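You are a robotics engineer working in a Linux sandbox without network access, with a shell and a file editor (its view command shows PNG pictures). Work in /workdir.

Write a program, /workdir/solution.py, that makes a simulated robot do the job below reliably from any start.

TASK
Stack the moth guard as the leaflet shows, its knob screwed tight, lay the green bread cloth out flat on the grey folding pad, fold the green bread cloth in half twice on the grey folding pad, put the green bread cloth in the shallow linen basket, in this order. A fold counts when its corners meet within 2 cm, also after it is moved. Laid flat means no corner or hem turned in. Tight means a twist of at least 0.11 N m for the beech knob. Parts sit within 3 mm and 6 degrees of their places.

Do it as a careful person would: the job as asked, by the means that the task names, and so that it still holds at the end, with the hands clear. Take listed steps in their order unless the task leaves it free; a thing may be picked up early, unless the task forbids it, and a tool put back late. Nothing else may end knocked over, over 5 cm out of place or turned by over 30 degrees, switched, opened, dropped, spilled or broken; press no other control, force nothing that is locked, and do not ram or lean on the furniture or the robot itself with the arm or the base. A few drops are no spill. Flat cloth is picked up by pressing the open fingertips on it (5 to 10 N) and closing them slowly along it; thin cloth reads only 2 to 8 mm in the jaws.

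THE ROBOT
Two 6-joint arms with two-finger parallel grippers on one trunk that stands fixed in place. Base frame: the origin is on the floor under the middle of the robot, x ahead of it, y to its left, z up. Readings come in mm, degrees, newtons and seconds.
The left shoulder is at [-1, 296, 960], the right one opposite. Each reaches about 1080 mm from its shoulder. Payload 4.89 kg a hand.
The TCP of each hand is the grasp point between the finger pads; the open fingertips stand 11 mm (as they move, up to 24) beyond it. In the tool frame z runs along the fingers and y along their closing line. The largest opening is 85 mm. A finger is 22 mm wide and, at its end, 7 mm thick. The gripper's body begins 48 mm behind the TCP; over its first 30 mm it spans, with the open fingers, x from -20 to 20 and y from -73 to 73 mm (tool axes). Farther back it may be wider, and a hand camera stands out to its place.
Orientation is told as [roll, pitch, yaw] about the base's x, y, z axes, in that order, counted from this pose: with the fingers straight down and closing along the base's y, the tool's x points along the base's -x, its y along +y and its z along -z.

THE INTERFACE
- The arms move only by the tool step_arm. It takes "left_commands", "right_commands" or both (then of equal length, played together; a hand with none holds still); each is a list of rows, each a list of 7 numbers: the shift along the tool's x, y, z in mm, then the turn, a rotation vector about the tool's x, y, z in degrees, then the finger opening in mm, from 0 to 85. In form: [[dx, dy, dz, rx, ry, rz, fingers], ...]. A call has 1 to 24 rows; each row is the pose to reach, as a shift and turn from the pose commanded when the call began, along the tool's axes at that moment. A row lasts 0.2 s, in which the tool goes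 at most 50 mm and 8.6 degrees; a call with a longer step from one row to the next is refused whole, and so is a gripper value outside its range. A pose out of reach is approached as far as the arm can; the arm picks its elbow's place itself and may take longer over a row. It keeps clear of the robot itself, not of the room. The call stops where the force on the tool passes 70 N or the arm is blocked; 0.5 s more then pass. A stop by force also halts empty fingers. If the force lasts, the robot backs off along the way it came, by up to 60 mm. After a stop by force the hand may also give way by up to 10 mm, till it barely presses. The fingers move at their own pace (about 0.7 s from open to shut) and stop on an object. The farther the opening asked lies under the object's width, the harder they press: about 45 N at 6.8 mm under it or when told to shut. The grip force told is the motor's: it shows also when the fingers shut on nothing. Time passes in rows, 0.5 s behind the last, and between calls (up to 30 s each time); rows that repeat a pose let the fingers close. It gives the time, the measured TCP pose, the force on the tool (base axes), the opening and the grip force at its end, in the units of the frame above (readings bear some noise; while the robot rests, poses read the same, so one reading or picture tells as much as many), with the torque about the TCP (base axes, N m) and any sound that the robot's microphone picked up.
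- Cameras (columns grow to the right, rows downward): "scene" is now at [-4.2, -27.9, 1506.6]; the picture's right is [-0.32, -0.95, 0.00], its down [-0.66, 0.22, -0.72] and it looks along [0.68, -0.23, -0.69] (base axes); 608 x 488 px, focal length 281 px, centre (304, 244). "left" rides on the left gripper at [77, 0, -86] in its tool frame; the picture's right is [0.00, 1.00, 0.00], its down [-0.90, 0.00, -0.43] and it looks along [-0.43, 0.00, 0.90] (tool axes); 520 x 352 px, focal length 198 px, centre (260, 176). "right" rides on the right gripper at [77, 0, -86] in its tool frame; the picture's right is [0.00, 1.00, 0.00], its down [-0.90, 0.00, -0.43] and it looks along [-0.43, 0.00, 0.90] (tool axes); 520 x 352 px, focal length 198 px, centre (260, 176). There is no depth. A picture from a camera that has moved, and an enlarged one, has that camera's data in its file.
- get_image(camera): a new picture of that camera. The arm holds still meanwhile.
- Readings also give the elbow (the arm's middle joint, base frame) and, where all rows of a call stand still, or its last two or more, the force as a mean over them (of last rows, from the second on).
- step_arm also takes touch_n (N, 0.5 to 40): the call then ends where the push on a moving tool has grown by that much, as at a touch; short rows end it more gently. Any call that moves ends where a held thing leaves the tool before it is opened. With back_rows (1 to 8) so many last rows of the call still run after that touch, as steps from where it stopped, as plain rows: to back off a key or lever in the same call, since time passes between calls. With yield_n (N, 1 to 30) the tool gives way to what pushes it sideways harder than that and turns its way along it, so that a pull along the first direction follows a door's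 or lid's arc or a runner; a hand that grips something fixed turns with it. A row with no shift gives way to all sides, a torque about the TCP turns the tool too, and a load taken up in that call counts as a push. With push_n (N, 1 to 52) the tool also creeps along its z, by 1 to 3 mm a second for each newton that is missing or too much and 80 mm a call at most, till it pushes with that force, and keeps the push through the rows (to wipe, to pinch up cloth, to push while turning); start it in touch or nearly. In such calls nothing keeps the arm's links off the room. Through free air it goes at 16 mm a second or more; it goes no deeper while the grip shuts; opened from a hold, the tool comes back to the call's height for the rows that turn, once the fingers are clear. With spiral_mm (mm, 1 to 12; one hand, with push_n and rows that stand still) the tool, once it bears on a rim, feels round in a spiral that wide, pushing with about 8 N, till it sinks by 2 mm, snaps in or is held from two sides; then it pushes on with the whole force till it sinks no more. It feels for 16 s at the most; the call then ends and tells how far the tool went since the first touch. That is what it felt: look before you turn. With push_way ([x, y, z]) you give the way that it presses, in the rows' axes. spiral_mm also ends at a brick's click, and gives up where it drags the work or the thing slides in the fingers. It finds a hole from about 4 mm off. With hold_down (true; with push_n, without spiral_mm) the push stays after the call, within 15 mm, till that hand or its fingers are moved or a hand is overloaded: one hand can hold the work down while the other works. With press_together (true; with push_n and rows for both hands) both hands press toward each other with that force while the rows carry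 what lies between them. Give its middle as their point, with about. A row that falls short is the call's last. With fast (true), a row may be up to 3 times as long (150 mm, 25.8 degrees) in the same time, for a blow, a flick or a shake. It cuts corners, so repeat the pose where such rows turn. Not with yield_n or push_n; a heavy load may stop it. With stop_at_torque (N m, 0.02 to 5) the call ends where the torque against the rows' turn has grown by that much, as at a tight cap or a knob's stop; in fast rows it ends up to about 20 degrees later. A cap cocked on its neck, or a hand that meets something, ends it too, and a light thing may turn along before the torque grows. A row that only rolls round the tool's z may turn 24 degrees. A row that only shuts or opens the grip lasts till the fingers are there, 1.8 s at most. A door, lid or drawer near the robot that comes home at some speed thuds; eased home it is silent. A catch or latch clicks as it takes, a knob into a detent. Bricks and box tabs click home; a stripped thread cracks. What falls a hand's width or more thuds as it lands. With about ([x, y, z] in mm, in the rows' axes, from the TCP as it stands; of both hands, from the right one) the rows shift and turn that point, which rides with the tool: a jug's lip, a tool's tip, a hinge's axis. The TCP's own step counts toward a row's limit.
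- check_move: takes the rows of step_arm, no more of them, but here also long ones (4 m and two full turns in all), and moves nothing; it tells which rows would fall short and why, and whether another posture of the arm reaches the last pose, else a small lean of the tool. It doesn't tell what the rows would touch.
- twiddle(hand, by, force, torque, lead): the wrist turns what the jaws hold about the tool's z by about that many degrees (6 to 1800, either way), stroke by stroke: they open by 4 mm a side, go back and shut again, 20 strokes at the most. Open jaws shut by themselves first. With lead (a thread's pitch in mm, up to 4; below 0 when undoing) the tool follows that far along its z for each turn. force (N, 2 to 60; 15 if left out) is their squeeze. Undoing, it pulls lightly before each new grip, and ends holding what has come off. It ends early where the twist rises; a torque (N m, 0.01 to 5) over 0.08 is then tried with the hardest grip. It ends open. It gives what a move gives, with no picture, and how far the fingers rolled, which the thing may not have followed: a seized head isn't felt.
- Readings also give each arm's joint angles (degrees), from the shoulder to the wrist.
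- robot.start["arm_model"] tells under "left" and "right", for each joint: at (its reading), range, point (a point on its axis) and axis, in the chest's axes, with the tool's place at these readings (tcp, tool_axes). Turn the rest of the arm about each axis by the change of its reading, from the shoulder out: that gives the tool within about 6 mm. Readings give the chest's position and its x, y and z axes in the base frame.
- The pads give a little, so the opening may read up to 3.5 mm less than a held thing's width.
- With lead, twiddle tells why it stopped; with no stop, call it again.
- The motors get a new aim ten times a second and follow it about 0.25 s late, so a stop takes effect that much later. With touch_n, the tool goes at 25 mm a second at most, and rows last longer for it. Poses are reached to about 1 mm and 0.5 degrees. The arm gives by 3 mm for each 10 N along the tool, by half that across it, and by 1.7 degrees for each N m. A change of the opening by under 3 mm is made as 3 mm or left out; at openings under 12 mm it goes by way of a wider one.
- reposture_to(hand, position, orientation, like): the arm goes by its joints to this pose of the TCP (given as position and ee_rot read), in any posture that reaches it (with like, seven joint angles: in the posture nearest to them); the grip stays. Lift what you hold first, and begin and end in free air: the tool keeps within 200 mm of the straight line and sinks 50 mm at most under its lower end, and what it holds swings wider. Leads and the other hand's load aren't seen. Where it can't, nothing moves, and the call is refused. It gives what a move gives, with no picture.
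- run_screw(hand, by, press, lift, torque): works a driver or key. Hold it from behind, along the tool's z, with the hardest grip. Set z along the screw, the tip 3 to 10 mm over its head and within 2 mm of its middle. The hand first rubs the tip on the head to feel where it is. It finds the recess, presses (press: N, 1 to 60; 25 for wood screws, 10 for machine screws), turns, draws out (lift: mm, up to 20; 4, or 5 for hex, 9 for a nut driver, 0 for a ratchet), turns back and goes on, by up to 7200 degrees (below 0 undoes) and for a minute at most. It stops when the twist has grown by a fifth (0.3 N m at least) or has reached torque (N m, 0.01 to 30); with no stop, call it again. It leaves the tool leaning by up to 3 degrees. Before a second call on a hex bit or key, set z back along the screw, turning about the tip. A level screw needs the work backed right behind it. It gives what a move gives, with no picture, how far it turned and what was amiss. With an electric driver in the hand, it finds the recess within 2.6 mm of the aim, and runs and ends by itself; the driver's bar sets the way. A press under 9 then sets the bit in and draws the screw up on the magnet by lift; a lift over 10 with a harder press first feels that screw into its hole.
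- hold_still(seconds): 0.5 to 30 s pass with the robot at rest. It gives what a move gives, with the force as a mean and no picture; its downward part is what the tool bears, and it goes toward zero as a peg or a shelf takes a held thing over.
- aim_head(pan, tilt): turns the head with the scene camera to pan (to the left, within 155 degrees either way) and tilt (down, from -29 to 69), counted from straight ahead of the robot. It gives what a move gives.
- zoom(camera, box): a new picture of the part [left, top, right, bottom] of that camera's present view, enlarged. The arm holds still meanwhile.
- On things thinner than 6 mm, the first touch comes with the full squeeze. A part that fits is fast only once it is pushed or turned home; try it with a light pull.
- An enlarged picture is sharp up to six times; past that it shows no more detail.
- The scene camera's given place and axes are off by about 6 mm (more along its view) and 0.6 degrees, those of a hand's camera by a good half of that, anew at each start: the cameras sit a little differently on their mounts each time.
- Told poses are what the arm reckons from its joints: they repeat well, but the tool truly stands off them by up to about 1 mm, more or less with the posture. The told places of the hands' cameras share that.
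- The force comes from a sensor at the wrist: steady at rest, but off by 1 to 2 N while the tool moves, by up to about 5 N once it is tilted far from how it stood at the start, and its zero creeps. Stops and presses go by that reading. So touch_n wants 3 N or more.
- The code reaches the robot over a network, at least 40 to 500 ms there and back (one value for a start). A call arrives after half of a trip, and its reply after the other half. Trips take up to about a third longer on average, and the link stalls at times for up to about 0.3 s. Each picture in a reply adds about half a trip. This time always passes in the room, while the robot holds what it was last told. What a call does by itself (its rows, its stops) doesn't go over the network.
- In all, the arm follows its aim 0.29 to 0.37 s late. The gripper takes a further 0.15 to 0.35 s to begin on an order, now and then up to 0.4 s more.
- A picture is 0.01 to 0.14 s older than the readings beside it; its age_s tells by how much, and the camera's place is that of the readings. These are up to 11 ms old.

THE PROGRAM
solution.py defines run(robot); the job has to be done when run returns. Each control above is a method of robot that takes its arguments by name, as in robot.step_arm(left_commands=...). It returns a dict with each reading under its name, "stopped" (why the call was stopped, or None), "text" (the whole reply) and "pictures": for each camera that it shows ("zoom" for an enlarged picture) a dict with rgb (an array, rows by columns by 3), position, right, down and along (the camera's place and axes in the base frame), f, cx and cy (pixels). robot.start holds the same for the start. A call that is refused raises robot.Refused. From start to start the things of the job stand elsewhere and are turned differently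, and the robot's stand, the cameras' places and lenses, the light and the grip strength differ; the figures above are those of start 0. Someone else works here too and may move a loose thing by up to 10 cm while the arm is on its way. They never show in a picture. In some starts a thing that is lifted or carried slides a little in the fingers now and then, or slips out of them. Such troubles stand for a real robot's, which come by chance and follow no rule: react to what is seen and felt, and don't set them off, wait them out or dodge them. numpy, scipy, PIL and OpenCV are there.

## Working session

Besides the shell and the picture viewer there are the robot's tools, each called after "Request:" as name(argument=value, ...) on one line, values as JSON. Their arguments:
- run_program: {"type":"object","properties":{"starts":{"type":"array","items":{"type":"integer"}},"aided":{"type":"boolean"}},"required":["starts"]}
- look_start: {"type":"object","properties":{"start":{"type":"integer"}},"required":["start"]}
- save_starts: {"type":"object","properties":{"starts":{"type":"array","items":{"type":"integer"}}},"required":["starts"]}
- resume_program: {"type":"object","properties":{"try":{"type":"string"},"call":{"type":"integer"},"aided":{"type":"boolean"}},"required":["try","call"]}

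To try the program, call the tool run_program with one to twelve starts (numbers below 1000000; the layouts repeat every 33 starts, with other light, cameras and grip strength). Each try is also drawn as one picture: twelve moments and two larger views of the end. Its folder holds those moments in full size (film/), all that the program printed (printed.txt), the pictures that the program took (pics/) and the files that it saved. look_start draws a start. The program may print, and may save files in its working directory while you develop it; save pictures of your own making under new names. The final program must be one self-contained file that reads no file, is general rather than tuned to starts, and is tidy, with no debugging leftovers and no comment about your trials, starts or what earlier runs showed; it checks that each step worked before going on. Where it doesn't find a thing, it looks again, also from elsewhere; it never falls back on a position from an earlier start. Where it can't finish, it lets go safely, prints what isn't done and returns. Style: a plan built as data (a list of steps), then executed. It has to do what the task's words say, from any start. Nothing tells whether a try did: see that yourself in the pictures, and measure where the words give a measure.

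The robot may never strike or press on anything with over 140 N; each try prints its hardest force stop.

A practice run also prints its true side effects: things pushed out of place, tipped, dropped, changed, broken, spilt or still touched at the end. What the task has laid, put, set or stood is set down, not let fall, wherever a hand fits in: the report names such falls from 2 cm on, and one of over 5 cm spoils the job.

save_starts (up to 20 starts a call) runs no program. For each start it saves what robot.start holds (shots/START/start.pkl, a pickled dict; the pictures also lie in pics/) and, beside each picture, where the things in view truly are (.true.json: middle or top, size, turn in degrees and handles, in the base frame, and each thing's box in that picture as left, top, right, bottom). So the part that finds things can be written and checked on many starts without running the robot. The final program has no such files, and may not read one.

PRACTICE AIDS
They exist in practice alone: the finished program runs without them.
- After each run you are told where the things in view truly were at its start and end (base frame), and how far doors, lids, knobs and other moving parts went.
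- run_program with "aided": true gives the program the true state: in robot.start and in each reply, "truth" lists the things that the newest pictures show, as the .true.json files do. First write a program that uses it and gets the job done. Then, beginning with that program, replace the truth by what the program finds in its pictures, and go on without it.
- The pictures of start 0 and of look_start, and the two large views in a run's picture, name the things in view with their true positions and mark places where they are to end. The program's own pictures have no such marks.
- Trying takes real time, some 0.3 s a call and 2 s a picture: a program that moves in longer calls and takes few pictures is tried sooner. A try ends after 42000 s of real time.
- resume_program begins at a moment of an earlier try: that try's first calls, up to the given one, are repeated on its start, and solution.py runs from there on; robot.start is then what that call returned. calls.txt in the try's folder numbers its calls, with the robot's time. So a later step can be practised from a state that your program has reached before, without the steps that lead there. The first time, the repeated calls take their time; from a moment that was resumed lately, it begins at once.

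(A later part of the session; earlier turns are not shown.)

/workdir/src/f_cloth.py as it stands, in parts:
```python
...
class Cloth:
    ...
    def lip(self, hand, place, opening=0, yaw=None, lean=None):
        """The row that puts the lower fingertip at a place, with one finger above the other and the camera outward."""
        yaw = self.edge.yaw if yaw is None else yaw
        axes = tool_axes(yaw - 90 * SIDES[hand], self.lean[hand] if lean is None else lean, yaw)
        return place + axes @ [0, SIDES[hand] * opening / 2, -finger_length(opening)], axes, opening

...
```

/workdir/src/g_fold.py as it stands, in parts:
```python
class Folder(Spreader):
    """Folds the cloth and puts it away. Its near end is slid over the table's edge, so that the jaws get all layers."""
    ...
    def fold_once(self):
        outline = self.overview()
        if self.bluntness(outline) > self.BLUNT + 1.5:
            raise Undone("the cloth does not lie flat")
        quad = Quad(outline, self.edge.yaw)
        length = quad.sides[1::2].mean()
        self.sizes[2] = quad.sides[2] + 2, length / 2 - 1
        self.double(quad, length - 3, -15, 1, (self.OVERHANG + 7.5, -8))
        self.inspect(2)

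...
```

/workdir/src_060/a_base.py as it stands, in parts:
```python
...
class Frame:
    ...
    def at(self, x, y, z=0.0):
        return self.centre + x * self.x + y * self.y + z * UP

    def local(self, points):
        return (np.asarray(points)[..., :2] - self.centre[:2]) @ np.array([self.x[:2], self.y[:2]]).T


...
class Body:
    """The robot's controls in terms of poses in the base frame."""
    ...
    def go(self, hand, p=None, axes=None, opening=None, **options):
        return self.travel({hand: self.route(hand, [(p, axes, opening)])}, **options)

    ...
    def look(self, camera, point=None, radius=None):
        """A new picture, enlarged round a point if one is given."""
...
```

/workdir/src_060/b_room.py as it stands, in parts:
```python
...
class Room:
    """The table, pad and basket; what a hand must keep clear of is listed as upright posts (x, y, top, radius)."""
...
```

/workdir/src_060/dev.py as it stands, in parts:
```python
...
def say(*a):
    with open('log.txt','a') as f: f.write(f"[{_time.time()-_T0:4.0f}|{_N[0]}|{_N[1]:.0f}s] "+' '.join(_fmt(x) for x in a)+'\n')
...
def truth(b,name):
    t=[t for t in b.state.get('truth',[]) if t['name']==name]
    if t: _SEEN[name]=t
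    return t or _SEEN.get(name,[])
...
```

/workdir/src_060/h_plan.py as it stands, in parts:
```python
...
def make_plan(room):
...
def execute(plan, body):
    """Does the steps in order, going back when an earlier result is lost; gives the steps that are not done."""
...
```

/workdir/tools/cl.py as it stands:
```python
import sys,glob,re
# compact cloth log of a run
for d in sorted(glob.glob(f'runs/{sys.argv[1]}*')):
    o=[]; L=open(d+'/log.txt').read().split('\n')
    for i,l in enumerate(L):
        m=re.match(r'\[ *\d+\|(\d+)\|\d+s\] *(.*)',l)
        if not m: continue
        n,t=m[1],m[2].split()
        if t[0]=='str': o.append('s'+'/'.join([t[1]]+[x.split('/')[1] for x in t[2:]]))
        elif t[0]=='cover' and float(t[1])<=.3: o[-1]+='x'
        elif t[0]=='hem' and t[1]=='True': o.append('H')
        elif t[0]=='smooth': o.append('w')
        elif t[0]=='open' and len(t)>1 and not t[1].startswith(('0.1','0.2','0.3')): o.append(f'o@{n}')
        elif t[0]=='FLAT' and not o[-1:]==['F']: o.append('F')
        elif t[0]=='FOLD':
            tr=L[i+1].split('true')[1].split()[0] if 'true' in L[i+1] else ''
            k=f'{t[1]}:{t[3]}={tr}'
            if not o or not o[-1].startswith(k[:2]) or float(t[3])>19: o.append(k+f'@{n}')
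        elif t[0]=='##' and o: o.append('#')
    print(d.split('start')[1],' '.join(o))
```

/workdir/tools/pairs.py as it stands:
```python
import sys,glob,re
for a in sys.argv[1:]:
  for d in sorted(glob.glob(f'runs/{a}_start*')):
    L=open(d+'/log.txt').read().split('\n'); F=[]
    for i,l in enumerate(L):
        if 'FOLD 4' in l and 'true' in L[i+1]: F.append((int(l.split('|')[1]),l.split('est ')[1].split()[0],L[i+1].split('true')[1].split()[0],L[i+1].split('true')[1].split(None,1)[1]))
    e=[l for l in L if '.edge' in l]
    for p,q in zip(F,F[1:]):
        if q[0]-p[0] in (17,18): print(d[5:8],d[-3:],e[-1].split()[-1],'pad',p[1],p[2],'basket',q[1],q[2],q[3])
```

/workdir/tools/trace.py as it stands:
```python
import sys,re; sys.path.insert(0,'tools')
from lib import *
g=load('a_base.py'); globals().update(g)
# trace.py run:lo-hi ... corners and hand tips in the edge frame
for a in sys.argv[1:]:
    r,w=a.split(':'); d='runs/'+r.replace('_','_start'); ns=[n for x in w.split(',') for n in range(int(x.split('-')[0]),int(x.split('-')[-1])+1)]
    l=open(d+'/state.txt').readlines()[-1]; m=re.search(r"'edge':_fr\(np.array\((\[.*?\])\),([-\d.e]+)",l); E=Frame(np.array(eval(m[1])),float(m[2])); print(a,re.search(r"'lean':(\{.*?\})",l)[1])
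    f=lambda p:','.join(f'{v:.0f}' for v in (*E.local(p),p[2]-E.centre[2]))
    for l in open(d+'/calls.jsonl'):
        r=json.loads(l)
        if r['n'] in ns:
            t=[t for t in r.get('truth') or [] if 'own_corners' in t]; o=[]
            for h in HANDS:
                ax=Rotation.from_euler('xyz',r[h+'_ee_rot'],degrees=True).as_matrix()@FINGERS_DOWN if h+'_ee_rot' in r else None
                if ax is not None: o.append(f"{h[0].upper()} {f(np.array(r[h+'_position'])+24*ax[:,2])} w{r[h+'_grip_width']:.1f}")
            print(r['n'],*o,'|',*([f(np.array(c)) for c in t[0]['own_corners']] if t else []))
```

View /workdir/view/a.png

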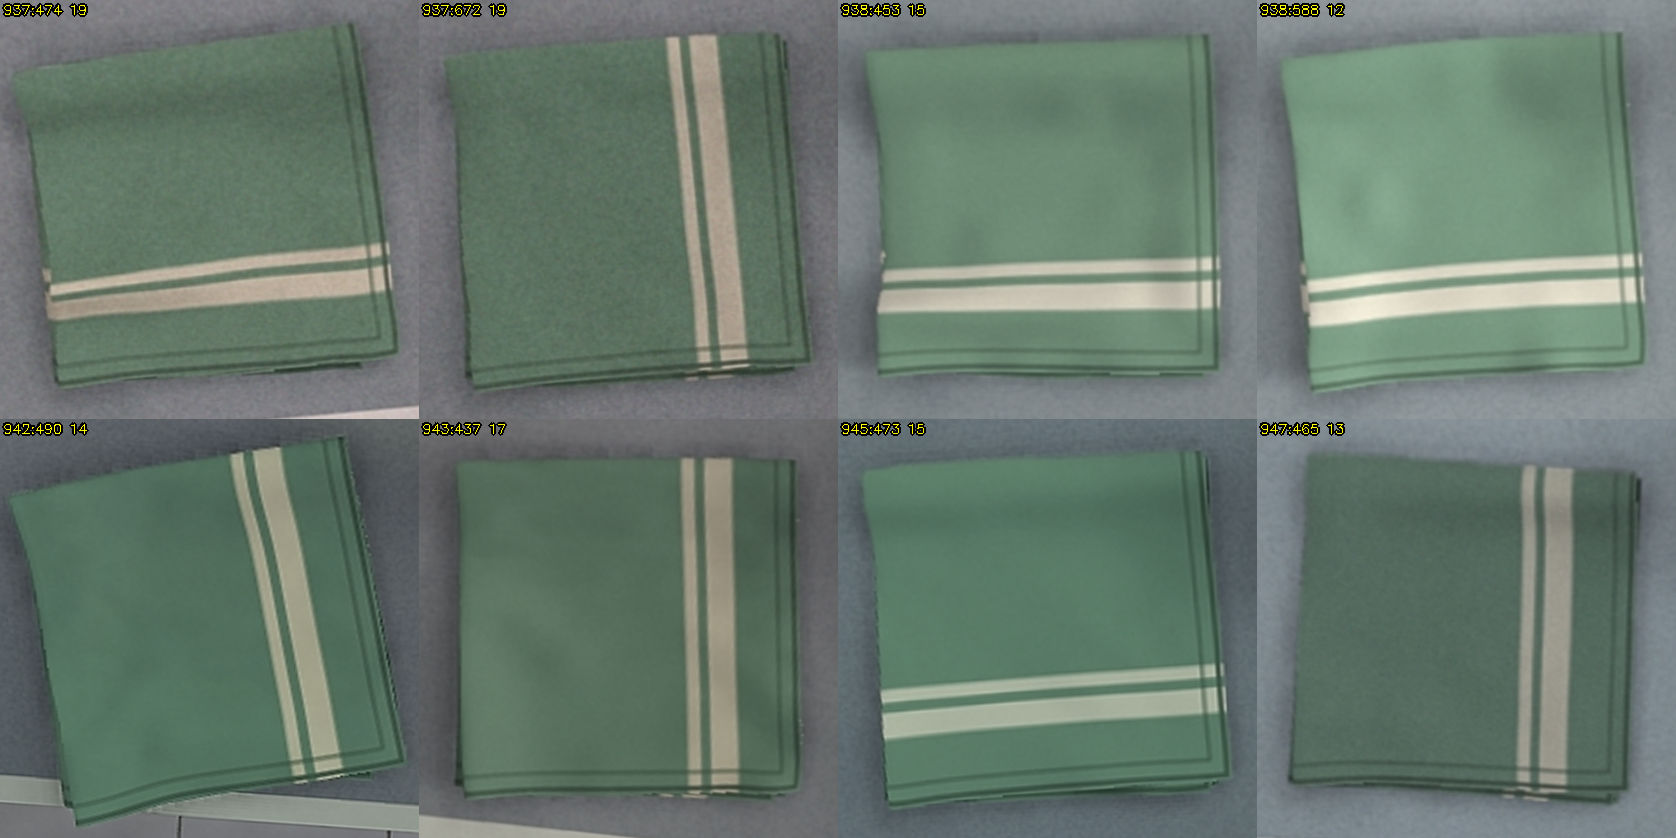

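```bash
cd /workdir; cat exp/mix.py; cat tools/dev.sh; cat src/dev.py
```

```text
# guard only for starts 495..527, cloth only otherwise
_LIMIT=3000
_c2=Body.call
def _timed(self,name,**k):
    if _time.time()-_T0>_LIMIT: raise RuntimeError('time')
    return _c2(self,name,**k)
Body.call=_timed
def _run(robot):
    room=Room(Body(robot)); plan=make_plan(room); execute(plan[:2])
    if _START//1000%2==0: part=plan[2:11]
    else:
        part=plan[11:]; c=room.pad.at(-70,275); room.posts['guard']=[(*c[:2],room.z+25,40),(*c[:2],room.z+175,35)]
    try: say('LEFT',[s.goal[:12] for s in execute(part)][:1])
    except RuntimeError: say('TIME')
#!/bin/bash
cd /workdir; tools/mk.sh src/a_base.py src/c_see.py src/d_outline.py src/b_room.py src/e_guard.py src/f_cloth.py src/g_fold.py src/h_plan.py src/dev.py exp/log.py "$@"; date

# ---- dev helpers
import time as _time, json as _json
_T0=_time.time()
def _fmt(x):
    if isinstance(x,(np.ndarray,list,tuple)):
        try: return str(np.round(np.array(x,float),1).tolist()).replace(' ','').replace('.0,',',').replace('.0]',']')
        except Exception: return str(x)
    if isinstance(x,(float,np.floating)): return f"{x:.2f}"
    return str(x)
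def say(*a):
    with open('log.txt','a') as f: f.write(f"[{_time.time()-_T0:4.0f}|{_N[0]}|{_N[1]:.0f}s] "+' '.join(_fmt(x) for x in a)+'\n')
_N=[0,0.0]
_call=Body.call
def _logged(self,name,**kw):
    r=_call(self,name,**kw)
    _N[0]+=1; _N[1]=self.state.get('time_s',0)
    rec={'n':_N[0],'name':name,'opt':{k:v for k,v in kw.items() if 'commands' not in k}}
    rec.update({k:v for k,v in r.items() if k not in('pictures','text')})
    with open('calls.jsonl','a') as f: f.write(_json.dumps(rec,default=lambda o:np.asarray(o).tolist())+'\n')
    for t in {t['name'] for t in r.get('truth') or []}: _SEEN[t]=[x for x in r['truth'] if x['name']==t]
    for k,p in r['pictures'].items():
        nm=f"p{_N[0]:03d}_{kw.get('camera',k)[0]}{'z' if k=='zoom' else ''}"
        cv2.imwrite(nm+'.png',np.ascontiguousarray(p['rgb'][...,::-1]))
        meta={a:b for a,b in p.items() if a!='rgb'}; meta['truth']=r.get('truth'); meta['offset']=self.camera_offset.get(kw.get('camera')); meta['hand']=kw.get('camera'); meta['state']={a:b for a,b in self.state.items() if a.startswith(('left_','right_'))}
        _json.dump(meta,open(nm+'.json','w'),default=lambda o:np.asarray(o).tolist())
    if r['stopped'] and 'asked' not in r['stopped']: say('STOP',name,r['stopped'][:150])
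    for k,v in r.items():
        if 'out of reach' in k or 'itself' in k: say('SHORT',k[:30],str(v)[:110])
    return r
Body.call=_logged
_SEEN={}
def truth(b,name):
    t=[t for t in b.state.get('truth',[]) if t['name']==name]
    if t: _SEEN[name]=t
    return t or _SEEN.get(name,[])
def brief(b,h,tag=''):
    s=b.state
    say(tag,h[0],'p',s[h+'_position'],'F',s[h+'_wrist_force'],'w',s[h+'_grip_width'],'gf',s[h+'_grip_force'],[l[:70] for l in s['text'].split('\n') if not l.startswith(('left_','right_','chest','head','time_s','left joints','right joints','taken','stopped in','stops so'))])
def cloth(b,tag=''):
    for t in truth(b,'green bread cloth'):
        c=np.array(t['own_corners'])
        say(tag,'open',t['lies_open'],'top',t['top_z'],c,'sides',[int(norm(c[i]-c[(i+1)%4])) for i in range(4)])
        return c
def zoom_at(b,cam,ref,p,half):
    c=ref.pixel(p); h=ref.f*half/((np.array(p)-ref.position)@ref.axes[2]); asp=ref.size[0]/ref.size[1]
    box=[c[0]-h*asp,c[1]-h,c[0]+h*asp,c[1]+h]
    box=[float(np.clip(v,0,ref.size[i%2])) for i,v in enumerate(box)]
    return Picture(b.call('zoom',camera=cam,box=box)['pictures']['zoom'])
def true_pad(b):
    f=truth(b,'moth guard foot')[0]; z0=f['foot_top_z'][0]-8.5
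    p=truth(b,'grey folding pad')
    if p: return np.array(p[0]['top']),p[0]['yaw']+90
    t=truth(b,'moth guard board')[0]; yaw=t['yaw']+90
    return at_height(np.array(t['centre'])+heading(yaw)*45-heading(yaw+90)*346,z0),yaw
_init=Body.__init__
def _init2(self,robot):
    for h in HANDS+("scene",):
        if h not in robot.start['pictures']: robot.start['pictures'][h]=robot.get_image(camera=h)['pictures'][h]
    _init(self,robot)
Body.__init__=_init2
```

```bash
cd /workdir; sed -i 's/(self.OVERHANG + 7.5, -8)/(self.OVERHANG + 11, -8)/' src/g_fold.py; cat > exp/cloth.py <<'E'
_LIMIT=3000
_c2=Body.call
def _timed(self,name,**k):
    if _time.time()-_T0>_LIMIT: raise RuntimeError('time')
    return _c2(self,name,**k)
Body.call=_timed
_dbl=Folder.double
def _double(self,quad,length,y,layers,lead):
    _dbl(self,quad,length,y,layers,lead)
    if layers==2:
        b=self.body; c=np.mean(truth(b,'green bread cloth')[0]['own_corners'],0); yy=self.edge.local(c)[1]
        b.look('right',c,36); say('.CLOSE1')
        p,ax=b.aim['right']; b.go('right',*self.lip('right',self.edge.at(-25,yy-10,8),30)); b.look('right',c,36); say('.CLOSE2'); b.go('right',p,ax)
Folder.double=_double
Folder.TOLERANCE={2:22,4:26}
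def _run(robot):
    room=Room(Body(robot)); plan=make_plan(room); execute(plan[:2],room.body)
    c=room.pad.at(-70,275); room.posts['guard']=[(*c[:2],room.z+25,40),(*c[:2],room.z+175,35)]
    try: say('LEFT',[s.goal[:12] for s in execute(plan[11:],room.body)][:1])
    except RuntimeError: say('TIME')
E
tools/dev.sh exp/cloth.py
```

```text
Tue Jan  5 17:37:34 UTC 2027
```

Request:
run_program(starts=[904,905,906,907,909,910,912,914,916,917,918,977], aided=true)

```text
start 904: the program ran to its end; ended at 620 s after 346 calls; force stops 0; side effects: lc cloth is still touched; picture: runs/062_start904/film.png
truly, at the start (base frame, mm): moth guard foot middle [784.0, -60.0, 827.0], turned -85.0 degrees; cedar ring middle [644.0, 95.0, 754.0], turned -72.0 degrees; lavender capsule middle [811.0, 87.0, 758.0], turned -139.0 degrees; cedar ring middle [624.0, 1.0, 752.0], turned -102.0 degrees; lavender capsule middle [907.0, 109.0, 758.0], turned 1.0 degrees; cedar ring middle [734.0, 91.0, 754.0], turned -85.0 degrees; lavender capsule middle [890.0, 25.0, 758.0], turned -85.0 degrees; cedar ring middle [701.0, -74.0, 754.0], turned -150.0 degrees; beech knob middle [892.0, -54.0, 760.0], turned -85.0 degrees; green bread cloth middle [874.0, -309.0, 762.0], its own corners [[961.0, -268.0, 741.0], [915.0, -359.0, 738.0], [772.0, -380.0, 738.0], [871.0, -215.0, 781.0]], 23% lying open; grey folding pad top [855.0, -330.0, 738.0], turned -85.0 degrees; basket top [812.0, -706.0, 743.0], turned -92.0 degrees; moth guard board middle [778.0, 10.0, 742.0], turned -85.0 degrees
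truly, at the end (base frame, mm): moth guard foot middle [784.0, -60.0, 827.0], turned -85.0 degrees; cedar ring middle [644.0, 95.0, 754.0], turned -72.0 degrees; lavender capsule middle [811.0, 87.0, 758.0], turned -139.0 degrees; cedar ring middle [624.0, 1.0, 752.0], turned -102.0 degrees; cedar ring middle [734.0, 91.0, 754.0], turned -85.0 degrees; cedar ring middle [701.0, -74.0, 754.0], turned -150.0 degrees; beech knob middle [892.0, -54.0, 760.0], turned -85.0 degrees; green bread cloth middle [687.0, -319.0, 712.0], its own corners [[872.0, -475.0, 738.0], [627.0, -494.0, 613.0], [585.0, -161.0, 597.0], [740.0, -221.0, 738.0]], 61% lying open; grey folding pad top [855.0, -330.0, 738.0], turned -85.0 degrees; moth guard board middle [778.0, 10.0, 742.0], turned -85.0 degrees; moth guard leaflet middle [1120.0, -214.0, 870.0], turned -68.0 degrees; shallow linen basket middle [812.0, -706.0, 762.0], turned -92.0 degrees

start 905: the program ran to its end; ended at 455 s after 209 calls; force stops 0; side effects: none; picture: runs/062_start905/film.png
truly, at the start (base frame, mm): moth guard foot middle [780.0, -43.0, 808.0], turned -91.0 degrees; cedar ring middle [654.0, 133.0, 745.0], turned -41.0 degrees; lavender capsule middle [819.0, 41.0, 749.0], turned -126.0 degrees; cedar ring middle [690.0, 36.0, 745.0], turned 29.0 degrees; lavender capsule middle [929.0, 106.0, 749.0], turned -27.0 degrees; cedar ring middle [744.0, 105.0, 745.0], turned -91.0 degrees; lavender capsule middle [919.0, 19.0, 749.0], turned -180.0 degrees; cedar ring middle [662.0, -56.0, 745.0], turned -91.0 degrees; beech knob middle [906.0, -78.0, 750.0], turned 163.0 degrees; green bread cloth middle [763.0, -304.0, 753.0], its own corners [[858.0, -287.0, 736.0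], [801.0, -375.0, 731.0], [659.0, -351.0, 742.0], [796.0, -165.0, 733.0]], 24% lying open; grey folding pad top [821.0, -322.0, 730.0], turned -91.0 degrees; basket top [769.0, -697.0, 735.0], turned -67.0 degrees; moth guard board middle [780.0, 24.0, 734.0], turned -91.0 degrees; shallow linen basket middle [769.0, -697.0, 752.0], turned -67.0 degrees
truly, at the end (base frame, mm): moth guard foot middle [780.0, -43.0, 808.0], turned -91.0 degrees; cedar ring middle [654.0, 133.0, 745.0], turned -41.0 degrees; lavender capsule middle [819.0, 41.0, 749.0], turned -126.0 degrees; cedar ring middle [690.0, 36.0, 745.0], turned 29.0 degrees; lavender capsule middle [929.0, 106.0, 749.0], turned -27.0 degrees; cedar ring middle [744.0, 105.0, 745.0], turned -91.0 degrees; lavender capsule middle [919.0, 19.0, 749.0], turned -180.0 degrees; cedar ring middle [662.0, -56.0, 745.0], turned -91.0 degrees; beech knob middle [906.0, -78.0, 750.0], turned 163.0 degrees; green bread cloth middle [777.0, -706.0, 739.0], its own corners [[672.0, -654.0, 743.0], [670.0, -661.0, 742.0], [667.0, -656.0, 736.0], [669.0, -653.0, 737.0]], 27% lying open; grey folding pad top [821.0, -322.0, 730.0], turned -91.0 degrees; basket top [769.0, -697.0, 735.0], turned -67.0 degrees

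start 906: the program ran to its end; ended at 756 s after 331 calls; force stops 0; side effects: none; picture: runs/062_start906/film.png
truly, at the start (base frame, mm): moth guard foot middle [753.0, -7.0, 827.0], turned 118.0 degrees; cedar ring middle [650.0, 166.0, 759.0], turned 25.0 degrees; lavender capsule middle [852.0, 130.0, 766.0], turned -116.0 degrees; cedar ring middle [665.0, 33.0, 762.0], turned -95.0 degrees; lavender capsule middle [915.0, 133.0, 766.0], turned -88.0 degrees; cedar ring middle [778.0, 93.0, 762.0], turned -92.0 degrees; lavender capsule middle [885.0, 41.0, 766.0], turned 56.0 degrees; cedar ring middle [656.0, -52.0, 760.0], turned 8.0 degrees; beech knob middle [915.0, -26.0, 767.0], turned -88.0 degrees; green bread cloth middle [851.0, -298.0, 773.0], its own corners [[942.0, -257.0, 758.0], [866.0, -357.0, 747.0], [742.0, -346.0, 759.0], [899.0, -249.0, 773.0]], 21% lying open; basket top [789.0, -651.0, 751.0], turned -88.0 degrees; shallow linen basket middle [789.0, -651.0, 767.0], turned -88.0 degrees; moth guard board middle [805.0, 45.0, 751.0], turned -88.0 degrees
truly, at the end (base frame, mm): moth guard foot middle [753.0, -7.0, 827.0], turned 118.0 degrees; cedar ring middle [650.0, 166.0, 759.0], turned 25.0 degrees; lavender capsule middle [852.0, 130.0, 766.0], turned -116.0 degrees; cedar ring middle [665.0, 33.0, 762.0], turned -95.0 degrees; lavender capsule middle [915.0, 133.0, 766.0], turned -88.0 degrees; cedar ring middle [778.0, 93.0, 762.0], turned -92.0 degrees; lavender capsule middle [885.0, 41.0, 766.0], turned 56.0 degrees; cedar ring middle [656.0, -52.0, 760.0], turned 8.0 degrees; beech knob middle [915.0, -26.0, 767.0], turned -88.0 degrees; green bread cloth middle [791.0, -659.0, 755.0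], its own corners [[713.0, -573.0, 760.0], [706.0, -578.0, 761.0], [707.0, -574.0, 752.0], [707.0, -573.0, 758.0]], 26% lying open; grey folding pad top [861.0, -299.0, 746.0], turned -88.0 degrees; basket top [789.0, -651.0, 751.0], turned -88.0 degrees

start 907: the program ran to its end; ended at 803 s after 363 calls; force stops 0; side effects: lc cloth is still touched; picture: runs/062_start907/film.png
truly, at the start (base frame, mm): moth guard foot middle [794.0, 45.0, 827.0], turned -88.0 degrees; cedar ring middle [676.0, 192.0, 762.0], turned -88.0 degrees; lavender capsule middle [922.0, 194.0, 766.0], turned 41.0 degrees; cedar ring middle [697.0, 91.0, 762.0], turned -39.0 degrees; lavender capsule middle [767.0, 193.0, 766.0], turned 98.0 degrees; cedar ring middle [787.0, 124.0, 762.0], turned 116.0 degrees; lavender capsule middle [932.0, 79.0, 766.0], turned -60.0 degrees; cedar ring middle [634.0, -5.0, 758.0], turned 70.0 degrees; beech knob middle [719.0, 2.0, 767.0], turned 113.0 degrees; green bread cloth middle [811.0, -217.0, 776.0], its own corners [[898.0, -199.0, 758.0], [824.0, -286.0, 747.0], [724.0, -253.0, 751.0], [854.0, -150.0, 790.0]], 18% lying open; basket top [819.0, -630.0, 751.0], turned -72.0 degrees; moth guard board middle [792.0, 113.0, 751.0], turned -88.0 degrees
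truly, at the end (base frame, mm): moth guard foot middle [794.0, 45.0, 827.0], turned -88.0 degrees; cedar ring middle [676.0, 192.0, 762.0], turned -88.0 degrees; lavender capsule middle [922.0, 194.0, 766.0], turned 41.0 degrees; cedar ring middle [697.0, 91.0, 762.0], turned -39.0 degrees; lavender capsule middle [767.0, 193.0, 766.0], turned 98.0 degrees; cedar ring middle [787.0, 124.0, 762.0], turned 116.0 degrees; lavender capsule middle [932.0, 79.0, 766.0], turned -60.0 degrees; cedar ring middle [634.0, -5.0, 758.0], turned 70.0 degrees; beech knob middle [719.0, 2.0, 767.0], turned 113.0 degrees; green bread cloth middle [780.0, -251.0, 1024.0], its own corners [[774.0, -430.0, 844.0], [756.0, -72.0, 858.0], [758.0, -106.0, 1152.0], [773.0, -392.0, 1122.0]], 10% lying open; grey folding pad top [847.0, -230.0, 746.0], turned -88.0 degrees; basket top [819.0, -630.0, 751.0], turned -72.0 degrees

start 909: the program ran to its end; ended at 454 s after 218 calls; force stops 0; side effects: none; picture: runs/062_start909/film.png
truly, at the start (base frame, mm): moth guard foot middle [754.0, -88.0, 826.0], turned -94.0 degrees; cedar ring middle [611.0, 102.0, 758.0], turned 114.0 degrees; lavender capsule middle [723.0, -2.0, 765.0], turned 99.0 degrees; cedar ring middle [607.0, -38.0, 759.0], turned 158.0 degrees; lavender capsule middle [897.0, -3.0, 765.0], turned -41.0 degrees; cedar ring middle [806.0, -14.0, 761.0], turned -26.0 degrees; lavender capsule middle [790.0, 64.0, 765.0], turned 83.0 degrees; cedar ring middle [594.0, -117.0, 758.0], turned -95.0 degrees; beech knob middle [878.0, -123.0, 766.0], turned 127.0 degrees; green bread cloth middle [791.0, -355.0, 772.0], its own corners [[891.0, -352.0, 754.0], [807.0, -436.0, 746.0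], [703.0, -349.0, 758.0], [829.0, -300.0, 776.0]], 19% lying open; basket top [708.0, -775.0, 751.0], turned -100.0 degrees
truly, at the end (base frame, mm): moth guard foot middle [754.0, -88.0, 826.0], turned -94.0 degrees; cedar ring middle [611.0, 102.0, 758.0], turned 114.0 degrees; lavender capsule middle [723.0, -2.0, 765.0], turned 99.0 degrees; cedar ring middle [607.0, -38.0, 759.0], turned 158.0 degrees; lavender capsule middle [897.0, -3.0, 765.0], turned -41.0 degrees; cedar ring middle [806.0, -14.0, 761.0], turned -26.0 degrees; lavender capsule middle [790.0, 64.0, 765.0], turned 83.0 degrees; cedar ring middle [594.0, -117.0, 758.0], turned -95.0 degrees; beech knob middle [878.0, -123.0, 766.0], turned 127.0 degrees; green bread cloth middle [705.0, -779.0, 754.0], its own corners [[636.0, -680.0, 751.0], [638.0, -680.0, 753.0], [641.0, -681.0, 756.0], [636.0, -683.0, 756.0]], 26% lying open; grey folding pad top [779.0, -370.0, 746.0], turned -94.0 degrees; basket top [708.0, -775.0, 751.0], turned -100.0 degrees

start 910: the program ran to its end; ended at 485 s after 223 calls; force stops 0; side effects: none; picture: runs/062_start910/film.png
truly, at the start (base frame, mm): moth guard foot middle [802.0, -36.0, 821.0], turned -96.0 degrees; cedar ring middle [702.0, 130.0, 751.0], turned -96.0 degrees; lavender capsule middle [909.0, 30.0, 755.0], turned 97.0 degrees; cedar ring middle [693.0, 46.0, 751.0], turned -96.0 degrees; lavender capsule middle [936.0, 104.0, 755.0], turned -96.0 degrees; cedar ring middle [782.0, 121.0, 751.0], turned -96.0 degrees; lavender capsule middle [802.0, 35.0, 755.0], turned 165.0 degrees; cedar ring middle [677.0, -55.0, 751.0], turned -76.0 degrees; beech knob middle [889.0, -82.0, 757.0], turned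 -9.0 degrees; green bread cloth middle [768.0, -299.0, 761.0], its own corners [[892.0, -282.0, 736.0], [799.0, -374.0, 736.0], [665.0, -330.0, 736.0], [745.0, -204.0, 785.0]], 22% lying open; basket top [705.0, -680.0, 740.0], turned -95.0 degrees; moth guard board middle [810.0, 33.0, 739.0], turned -96.0 degrees
truly, at the end (base frame, mm): moth guard foot middle [802.0, -36.0, 821.0], turned -96.0 degrees; cedar ring middle [702.0, 130.0, 751.0], turned -96.0 degrees; lavender capsule middle [909.0, 30.0, 755.0], turned 97.0 degrees; cedar ring middle [693.0, 46.0, 751.0], turned -96.0 degrees; lavender capsule middle [936.0, 104.0, 755.0], turned -96.0 degrees; cedar ring middle [782.0, 121.0, 751.0], turned -96.0 degrees; lavender capsule middle [802.0, 35.0, 755.0], turned 165.0 degrees; cedar ring middle [677.0, -55.0, 751.0], turned -76.0 degrees; beech knob middle [889.0, -82.0, 757.0], turned -9.0 degrees; green bread cloth middle [707.0, -680.0, 746.0], its own corners [[636.0, -586.0, 745.0], [629.0, -594.0, 745.0], [629.0, -584.0, 741.0], [632.0, -585.0, 743.0]], 26% lying open; grey folding pad top [815.0, -315.0, 735.0], turned -96.0 degrees; basket top [705.0, -680.0, 740.0], turned -95.0 degrees

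start 912: the program ran to its end; ended at 465 s after 219 calls; force stops 0; side effects: none; picture: runs/062_start912/film.png
truly, at the start (base frame, mm): moth guard foot middle [841.0, 28.0, 821.0], turned -167.0 degrees; cedar ring middle [670.0, 168.0, 755.0], turned -84.0 degrees; lavender capsule middle [792.0, 110.0, 759.0], turned 83.0 degrees; cedar ring middle [707.0, 72.0, 755.0], turned -41.0 degrees; lavender capsule middle [901.0, 187.0, 759.0], turned -30.0 degrees; cedar ring middle [818.0, 187.0, 755.0], turned -131.0 degrees; lavender capsule middle [900.0, 114.0, 759.0], turned -84.0 degrees; cedar ring middle [738.0, -3.0, 755.0], turned 0.0 degrees; beech knob middle [602.0, 38.0, 752.0], turned -167.0 degrees; green bread cloth middle [866.0, -220.0, 767.0], its own corners [[970.0, -179.0, 762.0], [911.0, -295.0, 740.0], [807.0, -286.0, 749.0], [863.0, -109.0, 779.0]], 20% lying open; grey folding pad top [842.0, -243.0, 740.0], turned -86.0 degrees; basket top [812.0, -631.0, 745.0], turned -97.0 degrees; moth guard board middle [790.0, 97.0, 744.0], turned -84.0 degrees
truly, at the end (base frame, mm): moth guard foot middle [841.0, 28.0, 821.0], turned -167.0 degrees; cedar ring middle [670.0, 168.0, 755.0], turned -84.0 degrees; lavender capsule middle [792.0, 110.0, 759.0], turned 83.0 degrees; cedar ring middle [707.0, 72.0, 755.0], turned -41.0 degrees; lavender capsule middle [901.0, 187.0, 759.0], turned -30.0 degrees; cedar ring middle [818.0, 187.0, 755.0], turned -131.0 degrees; lavender capsule middle [900.0, 114.0, 759.0], turned -84.0 degrees; cedar ring middle [738.0, -3.0, 755.0], turned 0.0 degrees; beech knob middle [602.0, 38.0, 752.0], turned -167.0 degrees; green bread cloth middle [814.0, -641.0, 748.0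], its own corners [[743.0, -545.0, 745.0], [746.0, -547.0, 748.0], [748.0, -545.0, 749.0], [744.0, -548.0, 751.0]], 26% lying open; grey folding pad top [842.0, -243.0, 740.0], turned -86.0 degrees; basket top [812.0, -631.0, 745.0], turned -97.0 degrees

start 914: the program ran to its end; ended at 810 s after 353 calls; force stops 0; side effects: none; picture: runs/062_start914/film.png
truly, at the start (base frame, mm): moth guard foot middle [787.0, -51.0, 835.0], turned -91.0 degrees; cedar ring middle [649.0, 129.0, 764.0], turned -147.0 degrees; lavender capsule middle [833.0, 95.0, 768.0], turned -91.0 degrees; cedar ring middle [669.0, 18.0, 764.0], turned -91.0 degrees; lavender capsule middle [911.0, 93.0, 768.0], turned -91.0 degrees; cedar ring middle [760.0, 26.0, 764.0], turned -107.0 degrees; lavender capsule middle [927.0, 16.0, 768.0], turned -107.0 degrees; cedar ring middle [663.0, -62.0, 764.0], turned 144.0 degrees; beech knob middle [871.0, -74.0, 769.0], turned 7.0 degrees; green bread cloth middle [788.0, -318.0, 772.0], its own corners [[888.0, -304.0, 753.0], [820.0, -395.0, 748.0], [710.0, -376.0, 756.0], [817.0, -232.0, 762.0]], 22% lying open; basket top [746.0, -716.0, 752.0], turned -85.0 degrees; moth guard board middle [789.0, 15.0, 752.0], turned -91.0 degrees
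truly, at the end (base frame, mm): moth guard foot middle [787.0, -51.0, 835.0], turned -91.0 degrees; cedar ring middle [649.0, 129.0, 764.0], turned -147.0 degrees; lavender capsule middle [833.0, 95.0, 768.0], turned -91.0 degrees; cedar ring middle [669.0, 18.0, 764.0], turned -91.0 degrees; lavender capsule middle [911.0, 93.0, 768.0], turned -91.0 degrees; cedar ring middle [760.0, 26.0, 764.0], turned -107.0 degrees; lavender capsule middle [927.0, 16.0, 768.0], turned -107.0 degrees; cedar ring middle [663.0, -62.0, 764.0], turned 144.0 degrees; beech knob middle [871.0, -74.0, 769.0], turned 7.0 degrees; green bread cloth middle [749.0, -736.0, 757.0], its own corners [[670.0, -645.0, 761.0], [656.0, -654.0, 756.0], [661.0, -659.0, 761.0], [661.0, -660.0, 757.0]], 27% lying open; grey folding pad top [825.0, -331.0, 747.0], turned -91.0 degrees; basket top [746.0, -716.0, 752.0], turned -85.0 degrees

start 916: the program ran to its end; ended at 617 s after 300 calls; force stops 0; side effects: none; picture: runs/062_start916/film.png
truly, at the start (base frame, mm): moth guard foot middle [793.0, 6.0, 820.0], turned -89.0 degrees; cedar ring middle [831.0, 196.0, 754.0], turned -41.0 degrees; lavender capsule middle [840.0, 95.0, 761.0], turned 40.0 degrees; cedar ring middle [649.0, 86.0, 757.0], turned 17.0 degrees; lavender capsule middle [911.0, 155.0, 761.0], turned -89.0 degrees; cedar ring middle [752.0, 152.0, 757.0], turned -89.0 degrees; lavender capsule middle [922.0, 66.0, 761.0], turned 47.0 degrees; cedar ring middle [647.0, -29.0, 757.0], turned 71.0 degrees; beech knob middle [857.0, -10.0, 762.0], turned 4.0 degrees; green bread cloth middle [769.0, -265.0, 762.0], its own corners [[884.0, -232.0, 742.0], [810.0, -339.0, 742.0], [665.0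, -250.0, 742.0], [785.0, -112.0, 743.0]], 30% lying open; grey folding pad top [844.0, -272.0, 741.0], turned -89.0 degrees; basket top [806.0, -679.0, 746.0], turned -92.0 degrees; moth guard board middle [792.0, 72.0, 746.0], turned -89.0 degrees
truly, at the end (base frame, mm): moth guard foot middle [793.0, 6.0, 820.0], turned -89.0 degrees; cedar ring middle [831.0, 196.0, 754.0], turned -41.0 degrees; lavender capsule middle [840.0, 95.0, 761.0], turned 40.0 degrees; cedar ring middle [649.0, 86.0, 757.0], turned 17.0 degrees; lavender capsule middle [911.0, 155.0, 761.0], turned -89.0 degrees; cedar ring middle [752.0, 152.0, 757.0], turned -89.0 degrees; lavender capsule middle [922.0, 66.0, 761.0], turned 47.0 degrees; cedar ring middle [647.0, -29.0, 757.0], turned 71.0 degrees; beech knob middle [857.0, -10.0, 762.0], turned 4.0 degrees; green bread cloth middle [815.0, -686.0, 750.0], its own corners [[736.0, -596.0, 751.0], [733.0, -603.0, 752.0], [731.0, -600.0, 747.0], [734.0, -598.0, 748.0]], 26% lying open; grey folding pad top [844.0, -272.0, 741.0], turned -89.0 degrees; basket top [806.0, -679.0, 746.0], turned -92.0 degrees

start 917: the program ran to its end; ended at 720 s after 318 calls; force stops 0; side effects: none; picture: runs/062_start917/film.png
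truly, at the start (base frame, mm): moth guard foot middle [757.0, -59.0, 832.0], turned -93.0 degrees; cedar ring middle [628.0, 124.0, 764.0], turned -34.0 degrees; lavender capsule middle [804.0, 93.0, 768.0], turned -93.0 degrees; cedar ring middle [621.0, 15.0, 764.0], turned 71.0 degrees; lavender capsule middle [880.0, 90.0, 768.0], turned -93.0 degrees; cedar ring middle [737.0, 35.0, 764.0], turned -83.0 degrees; lavender capsule middle [827.0, 22.0, 768.0], turned -48.0 degrees; cedar ring middle [603.0, -73.0, 763.0], turned 25.0 degrees; beech knob middle [868.0, -69.0, 770.0], turned -93.0 degrees; green bread cloth middle [707.0, -333.0, 770.0], its own corners [[829.0, -297.0, 751.0], [751.0, -393.0, 749.0], [616.0, -321.0, 749.0], [690.0, -194.0, 749.0]], 27% lying open; grey folding pad top [789.0, -341.0, 748.0], turned -93.0 degrees; basket top [726.0, -747.0, 753.0], turned -99.0 degrees; moth guard board middle [760.0, 11.0, 753.0], turned -93.0 degrees; shallow linen basket middle [726.0, -747.0, 771.0], turned -99.0 degrees
truly, at the end (base frame, mm): moth guard foot middle [757.0, -59.0, 832.0], turned -93.0 degrees; cedar ring middle [628.0, 124.0, 764.0], turned -34.0 degrees; lavender capsule middle [804.0, 93.0, 768.0], turned -93.0 degrees; cedar ring middle [621.0, 15.0, 764.0], turned 71.0 degrees; lavender capsule middle [880.0, 90.0, 768.0], turned -93.0 degrees; cedar ring middle [737.0, 35.0, 764.0], turned -83.0 degrees; lavender capsule middle [827.0, 22.0, 768.0], turned -48.0 degrees; cedar ring middle [603.0, -73.0, 763.0], turned 25.0 degrees; beech knob middle [868.0, -69.0, 770.0], turned -93.0 degrees; green bread cloth middle [723.0, -749.0, 757.0], its own corners [[653.0, -655.0, 758.0], [650.0, -650.0, 757.0], [653.0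, -660.0, 759.0], [659.0, -653.0, 758.0]], 27% lying open; grey folding pad top [789.0, -341.0, 748.0], turned -93.0 degrees; basket top [726.0, -747.0, 753.0], turned -99.0 degrees

start 918: the program ran to its end; ended at 534 s after 222 calls; force stops 0; side effects: none; picture: runs/062_start918/film.png
truly, at the start (base frame, mm): moth guard foot middle [790.0, 22.0, 820.0], turned -86.0 degrees; cedar ring middle [631.0, 175.0, 750.0], turned -127.0 degrees; lavender capsule middle [820.0, 174.0, 754.0], turned -86.0 degrees; cedar ring middle [691.0, 71.0, 750.0], turned -113.0 degrees; lavender capsule middle [896.0, 179.0, 754.0], turned -86.0 degrees; cedar ring middle [788.0, 107.0, 750.0], turned -154.0 degrees; lavender capsule middle [899.0, 67.0, 754.0], turned 37.0 degrees; cedar ring middle [638.0, -43.0, 748.0], turned -70.0 degrees; beech knob middle [925.0, -1.0, 756.0], turned -64.0 degrees; green bread cloth middle [851.0, -245.0, 759.0], its own corners [[944.0, -223.0, 736.0], [878.0, -312.0, 736.0], [752.0, -289.0, 736.0], [835.0, -169.0, 784.0]], 23% lying open; grey folding pad top [853.0, -252.0, 735.0], turned -86.0 degrees; basket top [809.0, -628.0, 739.0], turned -90.0 degrees; moth guard board middle [785.0, 89.0, 739.0], turned -86.0 degrees
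truly, at the end (base frame, mm): moth guard foot middle [790.0, 22.0, 820.0], turned -86.0 degrees; cedar ring middle [631.0, 175.0, 750.0], turned -127.0 degrees; lavender capsule middle [820.0, 174.0, 754.0], turned -86.0 degrees; cedar ring middle [691.0, 71.0, 750.0], turned -113.0 degrees; lavender capsule middle [896.0, 179.0, 754.0], turned -86.0 degrees; cedar ring middle [788.0, 107.0, 750.0], turned -154.0 degrees; lavender capsule middle [899.0, 67.0, 754.0], turned 37.0 degrees; cedar ring middle [638.0, -43.0, 748.0], turned -70.0 degrees; beech knob middle [925.0, -1.0, 756.0], turned -64.0 degrees; green bread cloth middle [813.0, -640.0, 744.0], its own corners [[730.0, -555.0, 752.0], [732.0, -557.0, 742.0], [738.0, -549.0, 742.0], [726.0, -556.0, 740.0]], 27% lying open; grey folding pad top [853.0, -252.0, 735.0], turned -86.0 degrees; basket top [809.0, -628.0, 739.0], turned -90.0 degrees

start 977: the program ran to its end; ended at 514 s after 254 calls; force stops 0; side effects: none; picture: runs/062_start977/film.png
truly, at the start (base frame, mm): moth guard foot middle [766.0, -74.0, 823.0], turned -105.0 degrees; cedar ring middle [639.0, 140.0, 750.0], turned -162.0 degrees; lavender capsule middle [880.0, 41.0, 758.0], turned 80.0 degrees; cedar ring middle [643.0, 6.0, 754.0], turned -96.0 degrees; lavender capsule middle [795.0, 15.0, 758.0], turned -105.0 degrees; cedar ring middle [732.0, 76.0, 754.0], turned -96.0 degrees; lavender capsule middle [878.0, -16.0, 758.0], turned -96.0 degrees; cedar ring middle [634.0, -74.0, 754.0], turned -96.0 degrees; beech knob middle [865.0, -90.0, 759.0], turned -96.0 degrees; green bread cloth middle [721.0, -346.0, 764.0], its own corners [[837.0, -345.0, 739.0], [741.0, -418.0, 739.0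], [617.0, -387.0, 739.0], [781.0, -233.0, 739.0]], 23% lying open; grey folding pad top [767.0, -355.0, 738.0], turned -96.0 degrees; basket top [691.0, -764.0, 743.0], turned -104.0 degrees; moth guard board middle [761.0, -7.0, 742.0], turned -96.0 degrees; shallow linen basket middle [691.0, -764.0, 759.0], turned -104.0 degrees
truly, at the end (base frame, mm): moth guard foot middle [766.0, -74.0, 823.0], turned -105.0 degrees; cedar ring middle [639.0, 140.0, 750.0], turned -162.0 degrees; lavender capsule middle [880.0, 41.0, 758.0], turned 80.0 degrees; cedar ring middle [643.0, 6.0, 754.0], turned -96.0 degrees; lavender capsule middle [795.0, 15.0, 758.0], turned -105.0 degrees; cedar ring middle [732.0, 76.0, 754.0], turned -96.0 degrees; lavender capsule middle [878.0, -16.0, 758.0], turned -96.0 degrees; cedar ring middle [634.0, -74.0, 754.0], turned -96.0 degrees; beech knob middle [865.0, -90.0, 759.0], turned -96.0 degrees; green bread cloth middle [700.0, -775.0, 747.0], its own corners [[630.0, -682.0, 758.0], [645.0, -674.0, 747.0], [638.0, -675.0, 746.0], [638.0, -674.0, 745.0]], 26% lying open; grey folding pad top [767.0, -355.0, 738.0], turned -96.0 degrees; basket top [691.0, -764.0, 743.0], turned -104.0 degrees
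```

```bash
cd /workdir; python3 tools/cl.py 062; python3 tools/foldstat.py 062; python3 tools/pairs.py 062; grep -h "##" runs/062_*/log.txt | cut -c1-150; python3 tools/trace.py 062_977:236-252 | grep " L " | cut -d' ' -f1,5-
```

```text
904 s519/17/6 s321/18/15 o@118 s489/20/17 s301/21/18 # # # # # # # # # # # # # # # # # # # #
905 s519/13/18 s330/14/19 F 2:12=[9,12]@143 4:9=8@185
906 s511/14/15 s293/16/15 o@118 s519/18/14 s314/19/16x s519/14/30 s326/13/15 F 2:10=[13,14]@265 4:10=9@307
907 s518/10/20 s317/9/7 o@126 s519/8/25 s299/8/25x s519/13/15 s297/12/32x s519/27/24 s282/28/42 s502/28/17 s286/28/14x s519/9/32 s298/9/34
909 s519/17/17 s293/19/40 F 2:11=[7,12]@152 4:9=8@194
910 s518/15/7 s315/15/18 F 2:11=[14,14]@157 4:12=10@199
912 s515/20/29 s334/21/13 F 2:13=[8,10]@153 4:8=8@195
914 s519/14/17 s299/15/19 o@118 H s345/16/16 o@151 w o@158 w o@165 s514/11/10 s316/10/13 o@216 H s343/19/16 o@249 w F 2:9=[3,13]@287 4:20=20@329
916 s519/17/20 s261/16/66 o@170 H s345/19/14 F 2:8=[5,10]@234 4:11=9@276
917 s519/23/19 s292/23/19 o@122 s515/22/17 s332/22/22 F w H s350/18/15 F 2:15=[12,14]@252 4:10=10@294
918 s519/23/21 s302/25/12 F w F 2:10=[8,16]@156 4:8=14@198
977 s519/16/15 s320/15/16 F 2:12=[14,14]@188 4:23=21@230 4:24=21@236
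905:143 | l l48 o15>13 in17 hb13 ht20 E -7,-5 | r l48 o12>12 in16 hb24 ht15 E 9,-8 
906:265 | l l48 o16>13 in17 hb11 ht23 E -10,-7 | r l48 o14>14 in14 hb28 ht18 E 10,-6 
909:152 | l l48 o13>12 in20 hb13 ht18 E -5,-4 | r l42 o13>14 in13 hb28 ht20 E 10,-6 
910:157 | l l48 o15>15 in16 hb10 ht22 E -11,-8 | r l48 o13>14 in16 hb29 ht18 E 11,-9 
912:153 | l l48 o16>14 in17 hb14 ht19 E -5,-5 | r l48 o11>12 in13 hb47 ht39 E 9,-6 
914:287 | l l48 o14>11 in18 hb14 ht15 E -1,-0 | r l48 o15>16 in11 hb30 ht19 E 11,-6 
916:234 | l l48 o13>13 in17 hb14 ht18 E -3,-4 | r l48 o15>14 in14 hb26 ht20 E 8,-6 
917:252 | l l48 o13>12 in15 hb9 ht21 E -11,-4 | r l45 o15>15 in10 hb27 ht15 E 11,-8 
918:156 | l l48 o19>10 in27 hb21 ht17 E 4,2 | r l48 o14>18 in14 hb28 ht23 E 6,3 
977:188 | l l48 o15>14 in15 hb18 ht26 E -9,-10 | r l39 o12>15 in16 hb30 ht19 E 10,-10 



062 905 [48,48] pad 8 8 basket 8 9 [[2,2],[1,-5],[-2,-0],[-1,3]]
062 906 [48,48] pad 11 9 basket 14 10 [[5,1],[-2,-3],[-1,1],[-1,2]]
062 909 [48,48] pad 8 8 basket 13 7 [[-2,1],[0,1],[3,0],[-2,-2]]
062 910 [48,48] pad 13 10 basket 19 11 [[4,2],[-2,-7],[-3,3],[0,2]]
062 912 [48,48] pad 11 8 basket 15 7 [[-2,1],[1,-1],[3,1],[-1,-2]]
062 914 [48,48] pad 18 20 basket 18 18 [[8,10],[-6,0],[-1,-5],[-1,-6]]
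062 916 [48,48] pad 10 9 basket 9 8 [[3,3],[-1,-4],[-3,-1],[1,1]]
062 917 [48,48] pad 10 10 basket 17 11 [[-1,-1],[-4,4],[-0,-6],[5,2]]
062 918 [48,48] pad 7 14 basket 13 14 [[-2,-1],[0,-3],[7,5],[-6,-1]]
062 977 [48,48] pad 24 21 basket 14 20 [[-7,-7],[7,3],[0,1],[0,2]]
[1346|161|364s] ## Could not lay the cloth out flat: a hand did not reach its place.
[1380|173|381s] ## Could not lay the cloth out flat: a hand did not reach its place.
[1408|183|395s] ## Could not lay the cloth out flat: a hand did not reach its place.
[1435|193|408s] ## Could not lay the cloth out flat: a hand did not reach its place.
[1464|203|422s] ## Could not lay the cloth out flat: a hand did not reach its place.
[1497|213|436s] ## Could not lay the cloth out flat: a hand did not reach its place.
[1526|223|450s] ## Could not lay the cloth out flat: a hand did not reach its place.
[1552|232|463s] ## Could not lay the cloth out flat: the fingers have missed the table.
[1575|242|476s] ## Could not lay the cloth out flat: a hand did not reach its place.
[1598|251|489s] ## Could not lay the cloth out flat: the fingers have missed the table.
[1620|261|503s] ## Could not lay the cloth out flat: a hand did not reach its place.
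[1650|271|517s] ## Could not lay the cloth out flat: a hand did not reach its place.
[1671|280|529s] ## Could not lay the cloth out flat: the fingers have missed the table.
[1687|289|542s] ## Could not lay the cloth out flat: the fingers have missed the table.
[1711|298|555s] ## Could not lay the cloth out flat: the fingers have missed the table.
[1728|307|567s] ## Could not lay the cloth out flat: the fingers have missed the table.
[1747|316|580s] ## Could not lay the cloth out flat: the fingers have missed the table.
[1766|325|592s] ## Could not lay the cloth out flat: the fingers have missed the table.
[1787|334|605s] ## Could not lay the cloth out flat: the fingers have missed the table.
[1805|343|617s] ## Could not lay the cloth out flat: the fingers have missed the table.
[ 490|76|132s] ## Could not lay the cloth out flat: stopped in row 4 (right hand): the held thing left the tool; the commanded pose is now the measure
237 R 143,70,11 w84.7 | 54,-24,7 43,-6,6 50,-15,3 51,-13,2
238 R 143,70,-9 w85.1 | 54,-24,7 43,-6,6 50,-15,3 51,-13,2
239 R 104,-1,-10 w85.5 | -24,-1,6 -19,19,6 -21,7,3 -19,8,1
240 R 103,-2,28 w84.7 | -25,-1,6 -19,19,6 -22,7,3 -20,8,1
241 R 38,-1,86 w84.7 | -25,-1,6 -19,19,6 -22,7,3 -20,8,1
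242 R 37,0,-15 w84.7 | -25,-1,6 -19,19,6 -22,7,3 -20,8,1
243 R 0,0,8 w5.3 | -19,-3,34 -17,18,28 -18,7,28 -16,9,24
244 R -1,-0,5 w6.1 | -18,-5,29 -17,17,23 -16,6,21 -17,9,21
245 R 117,-45,298 w4.2 | 113,-49,327 113,-28,321 112,-39,321 112,-36,320
246 R 172,-412,311 w4.2 | 168,-415,340 171,-395,334 169,-405,334 168,-403,333
248 R 271,-506,222 w4.2 | 263,-506,251 282,-492,246 273,-498,246 274,-496,244
249 R 187,-398,70 w4.2 | 171,-387,93 191,-376,88 183,-382,86 184,-381,85
250 R 160,-365,19 w4.6 | 147,-358,45 166,-346,40 159,-351,39 160,-350,38
251 R 138,-337,79 w18.2 | 134,-338,21 148,-328,10 141,-330,9 141,-329,8
252 R 253,-379,278 w85.1 | 134,-338,21 148,-328,10 141,-330,9 141,-329,8
```

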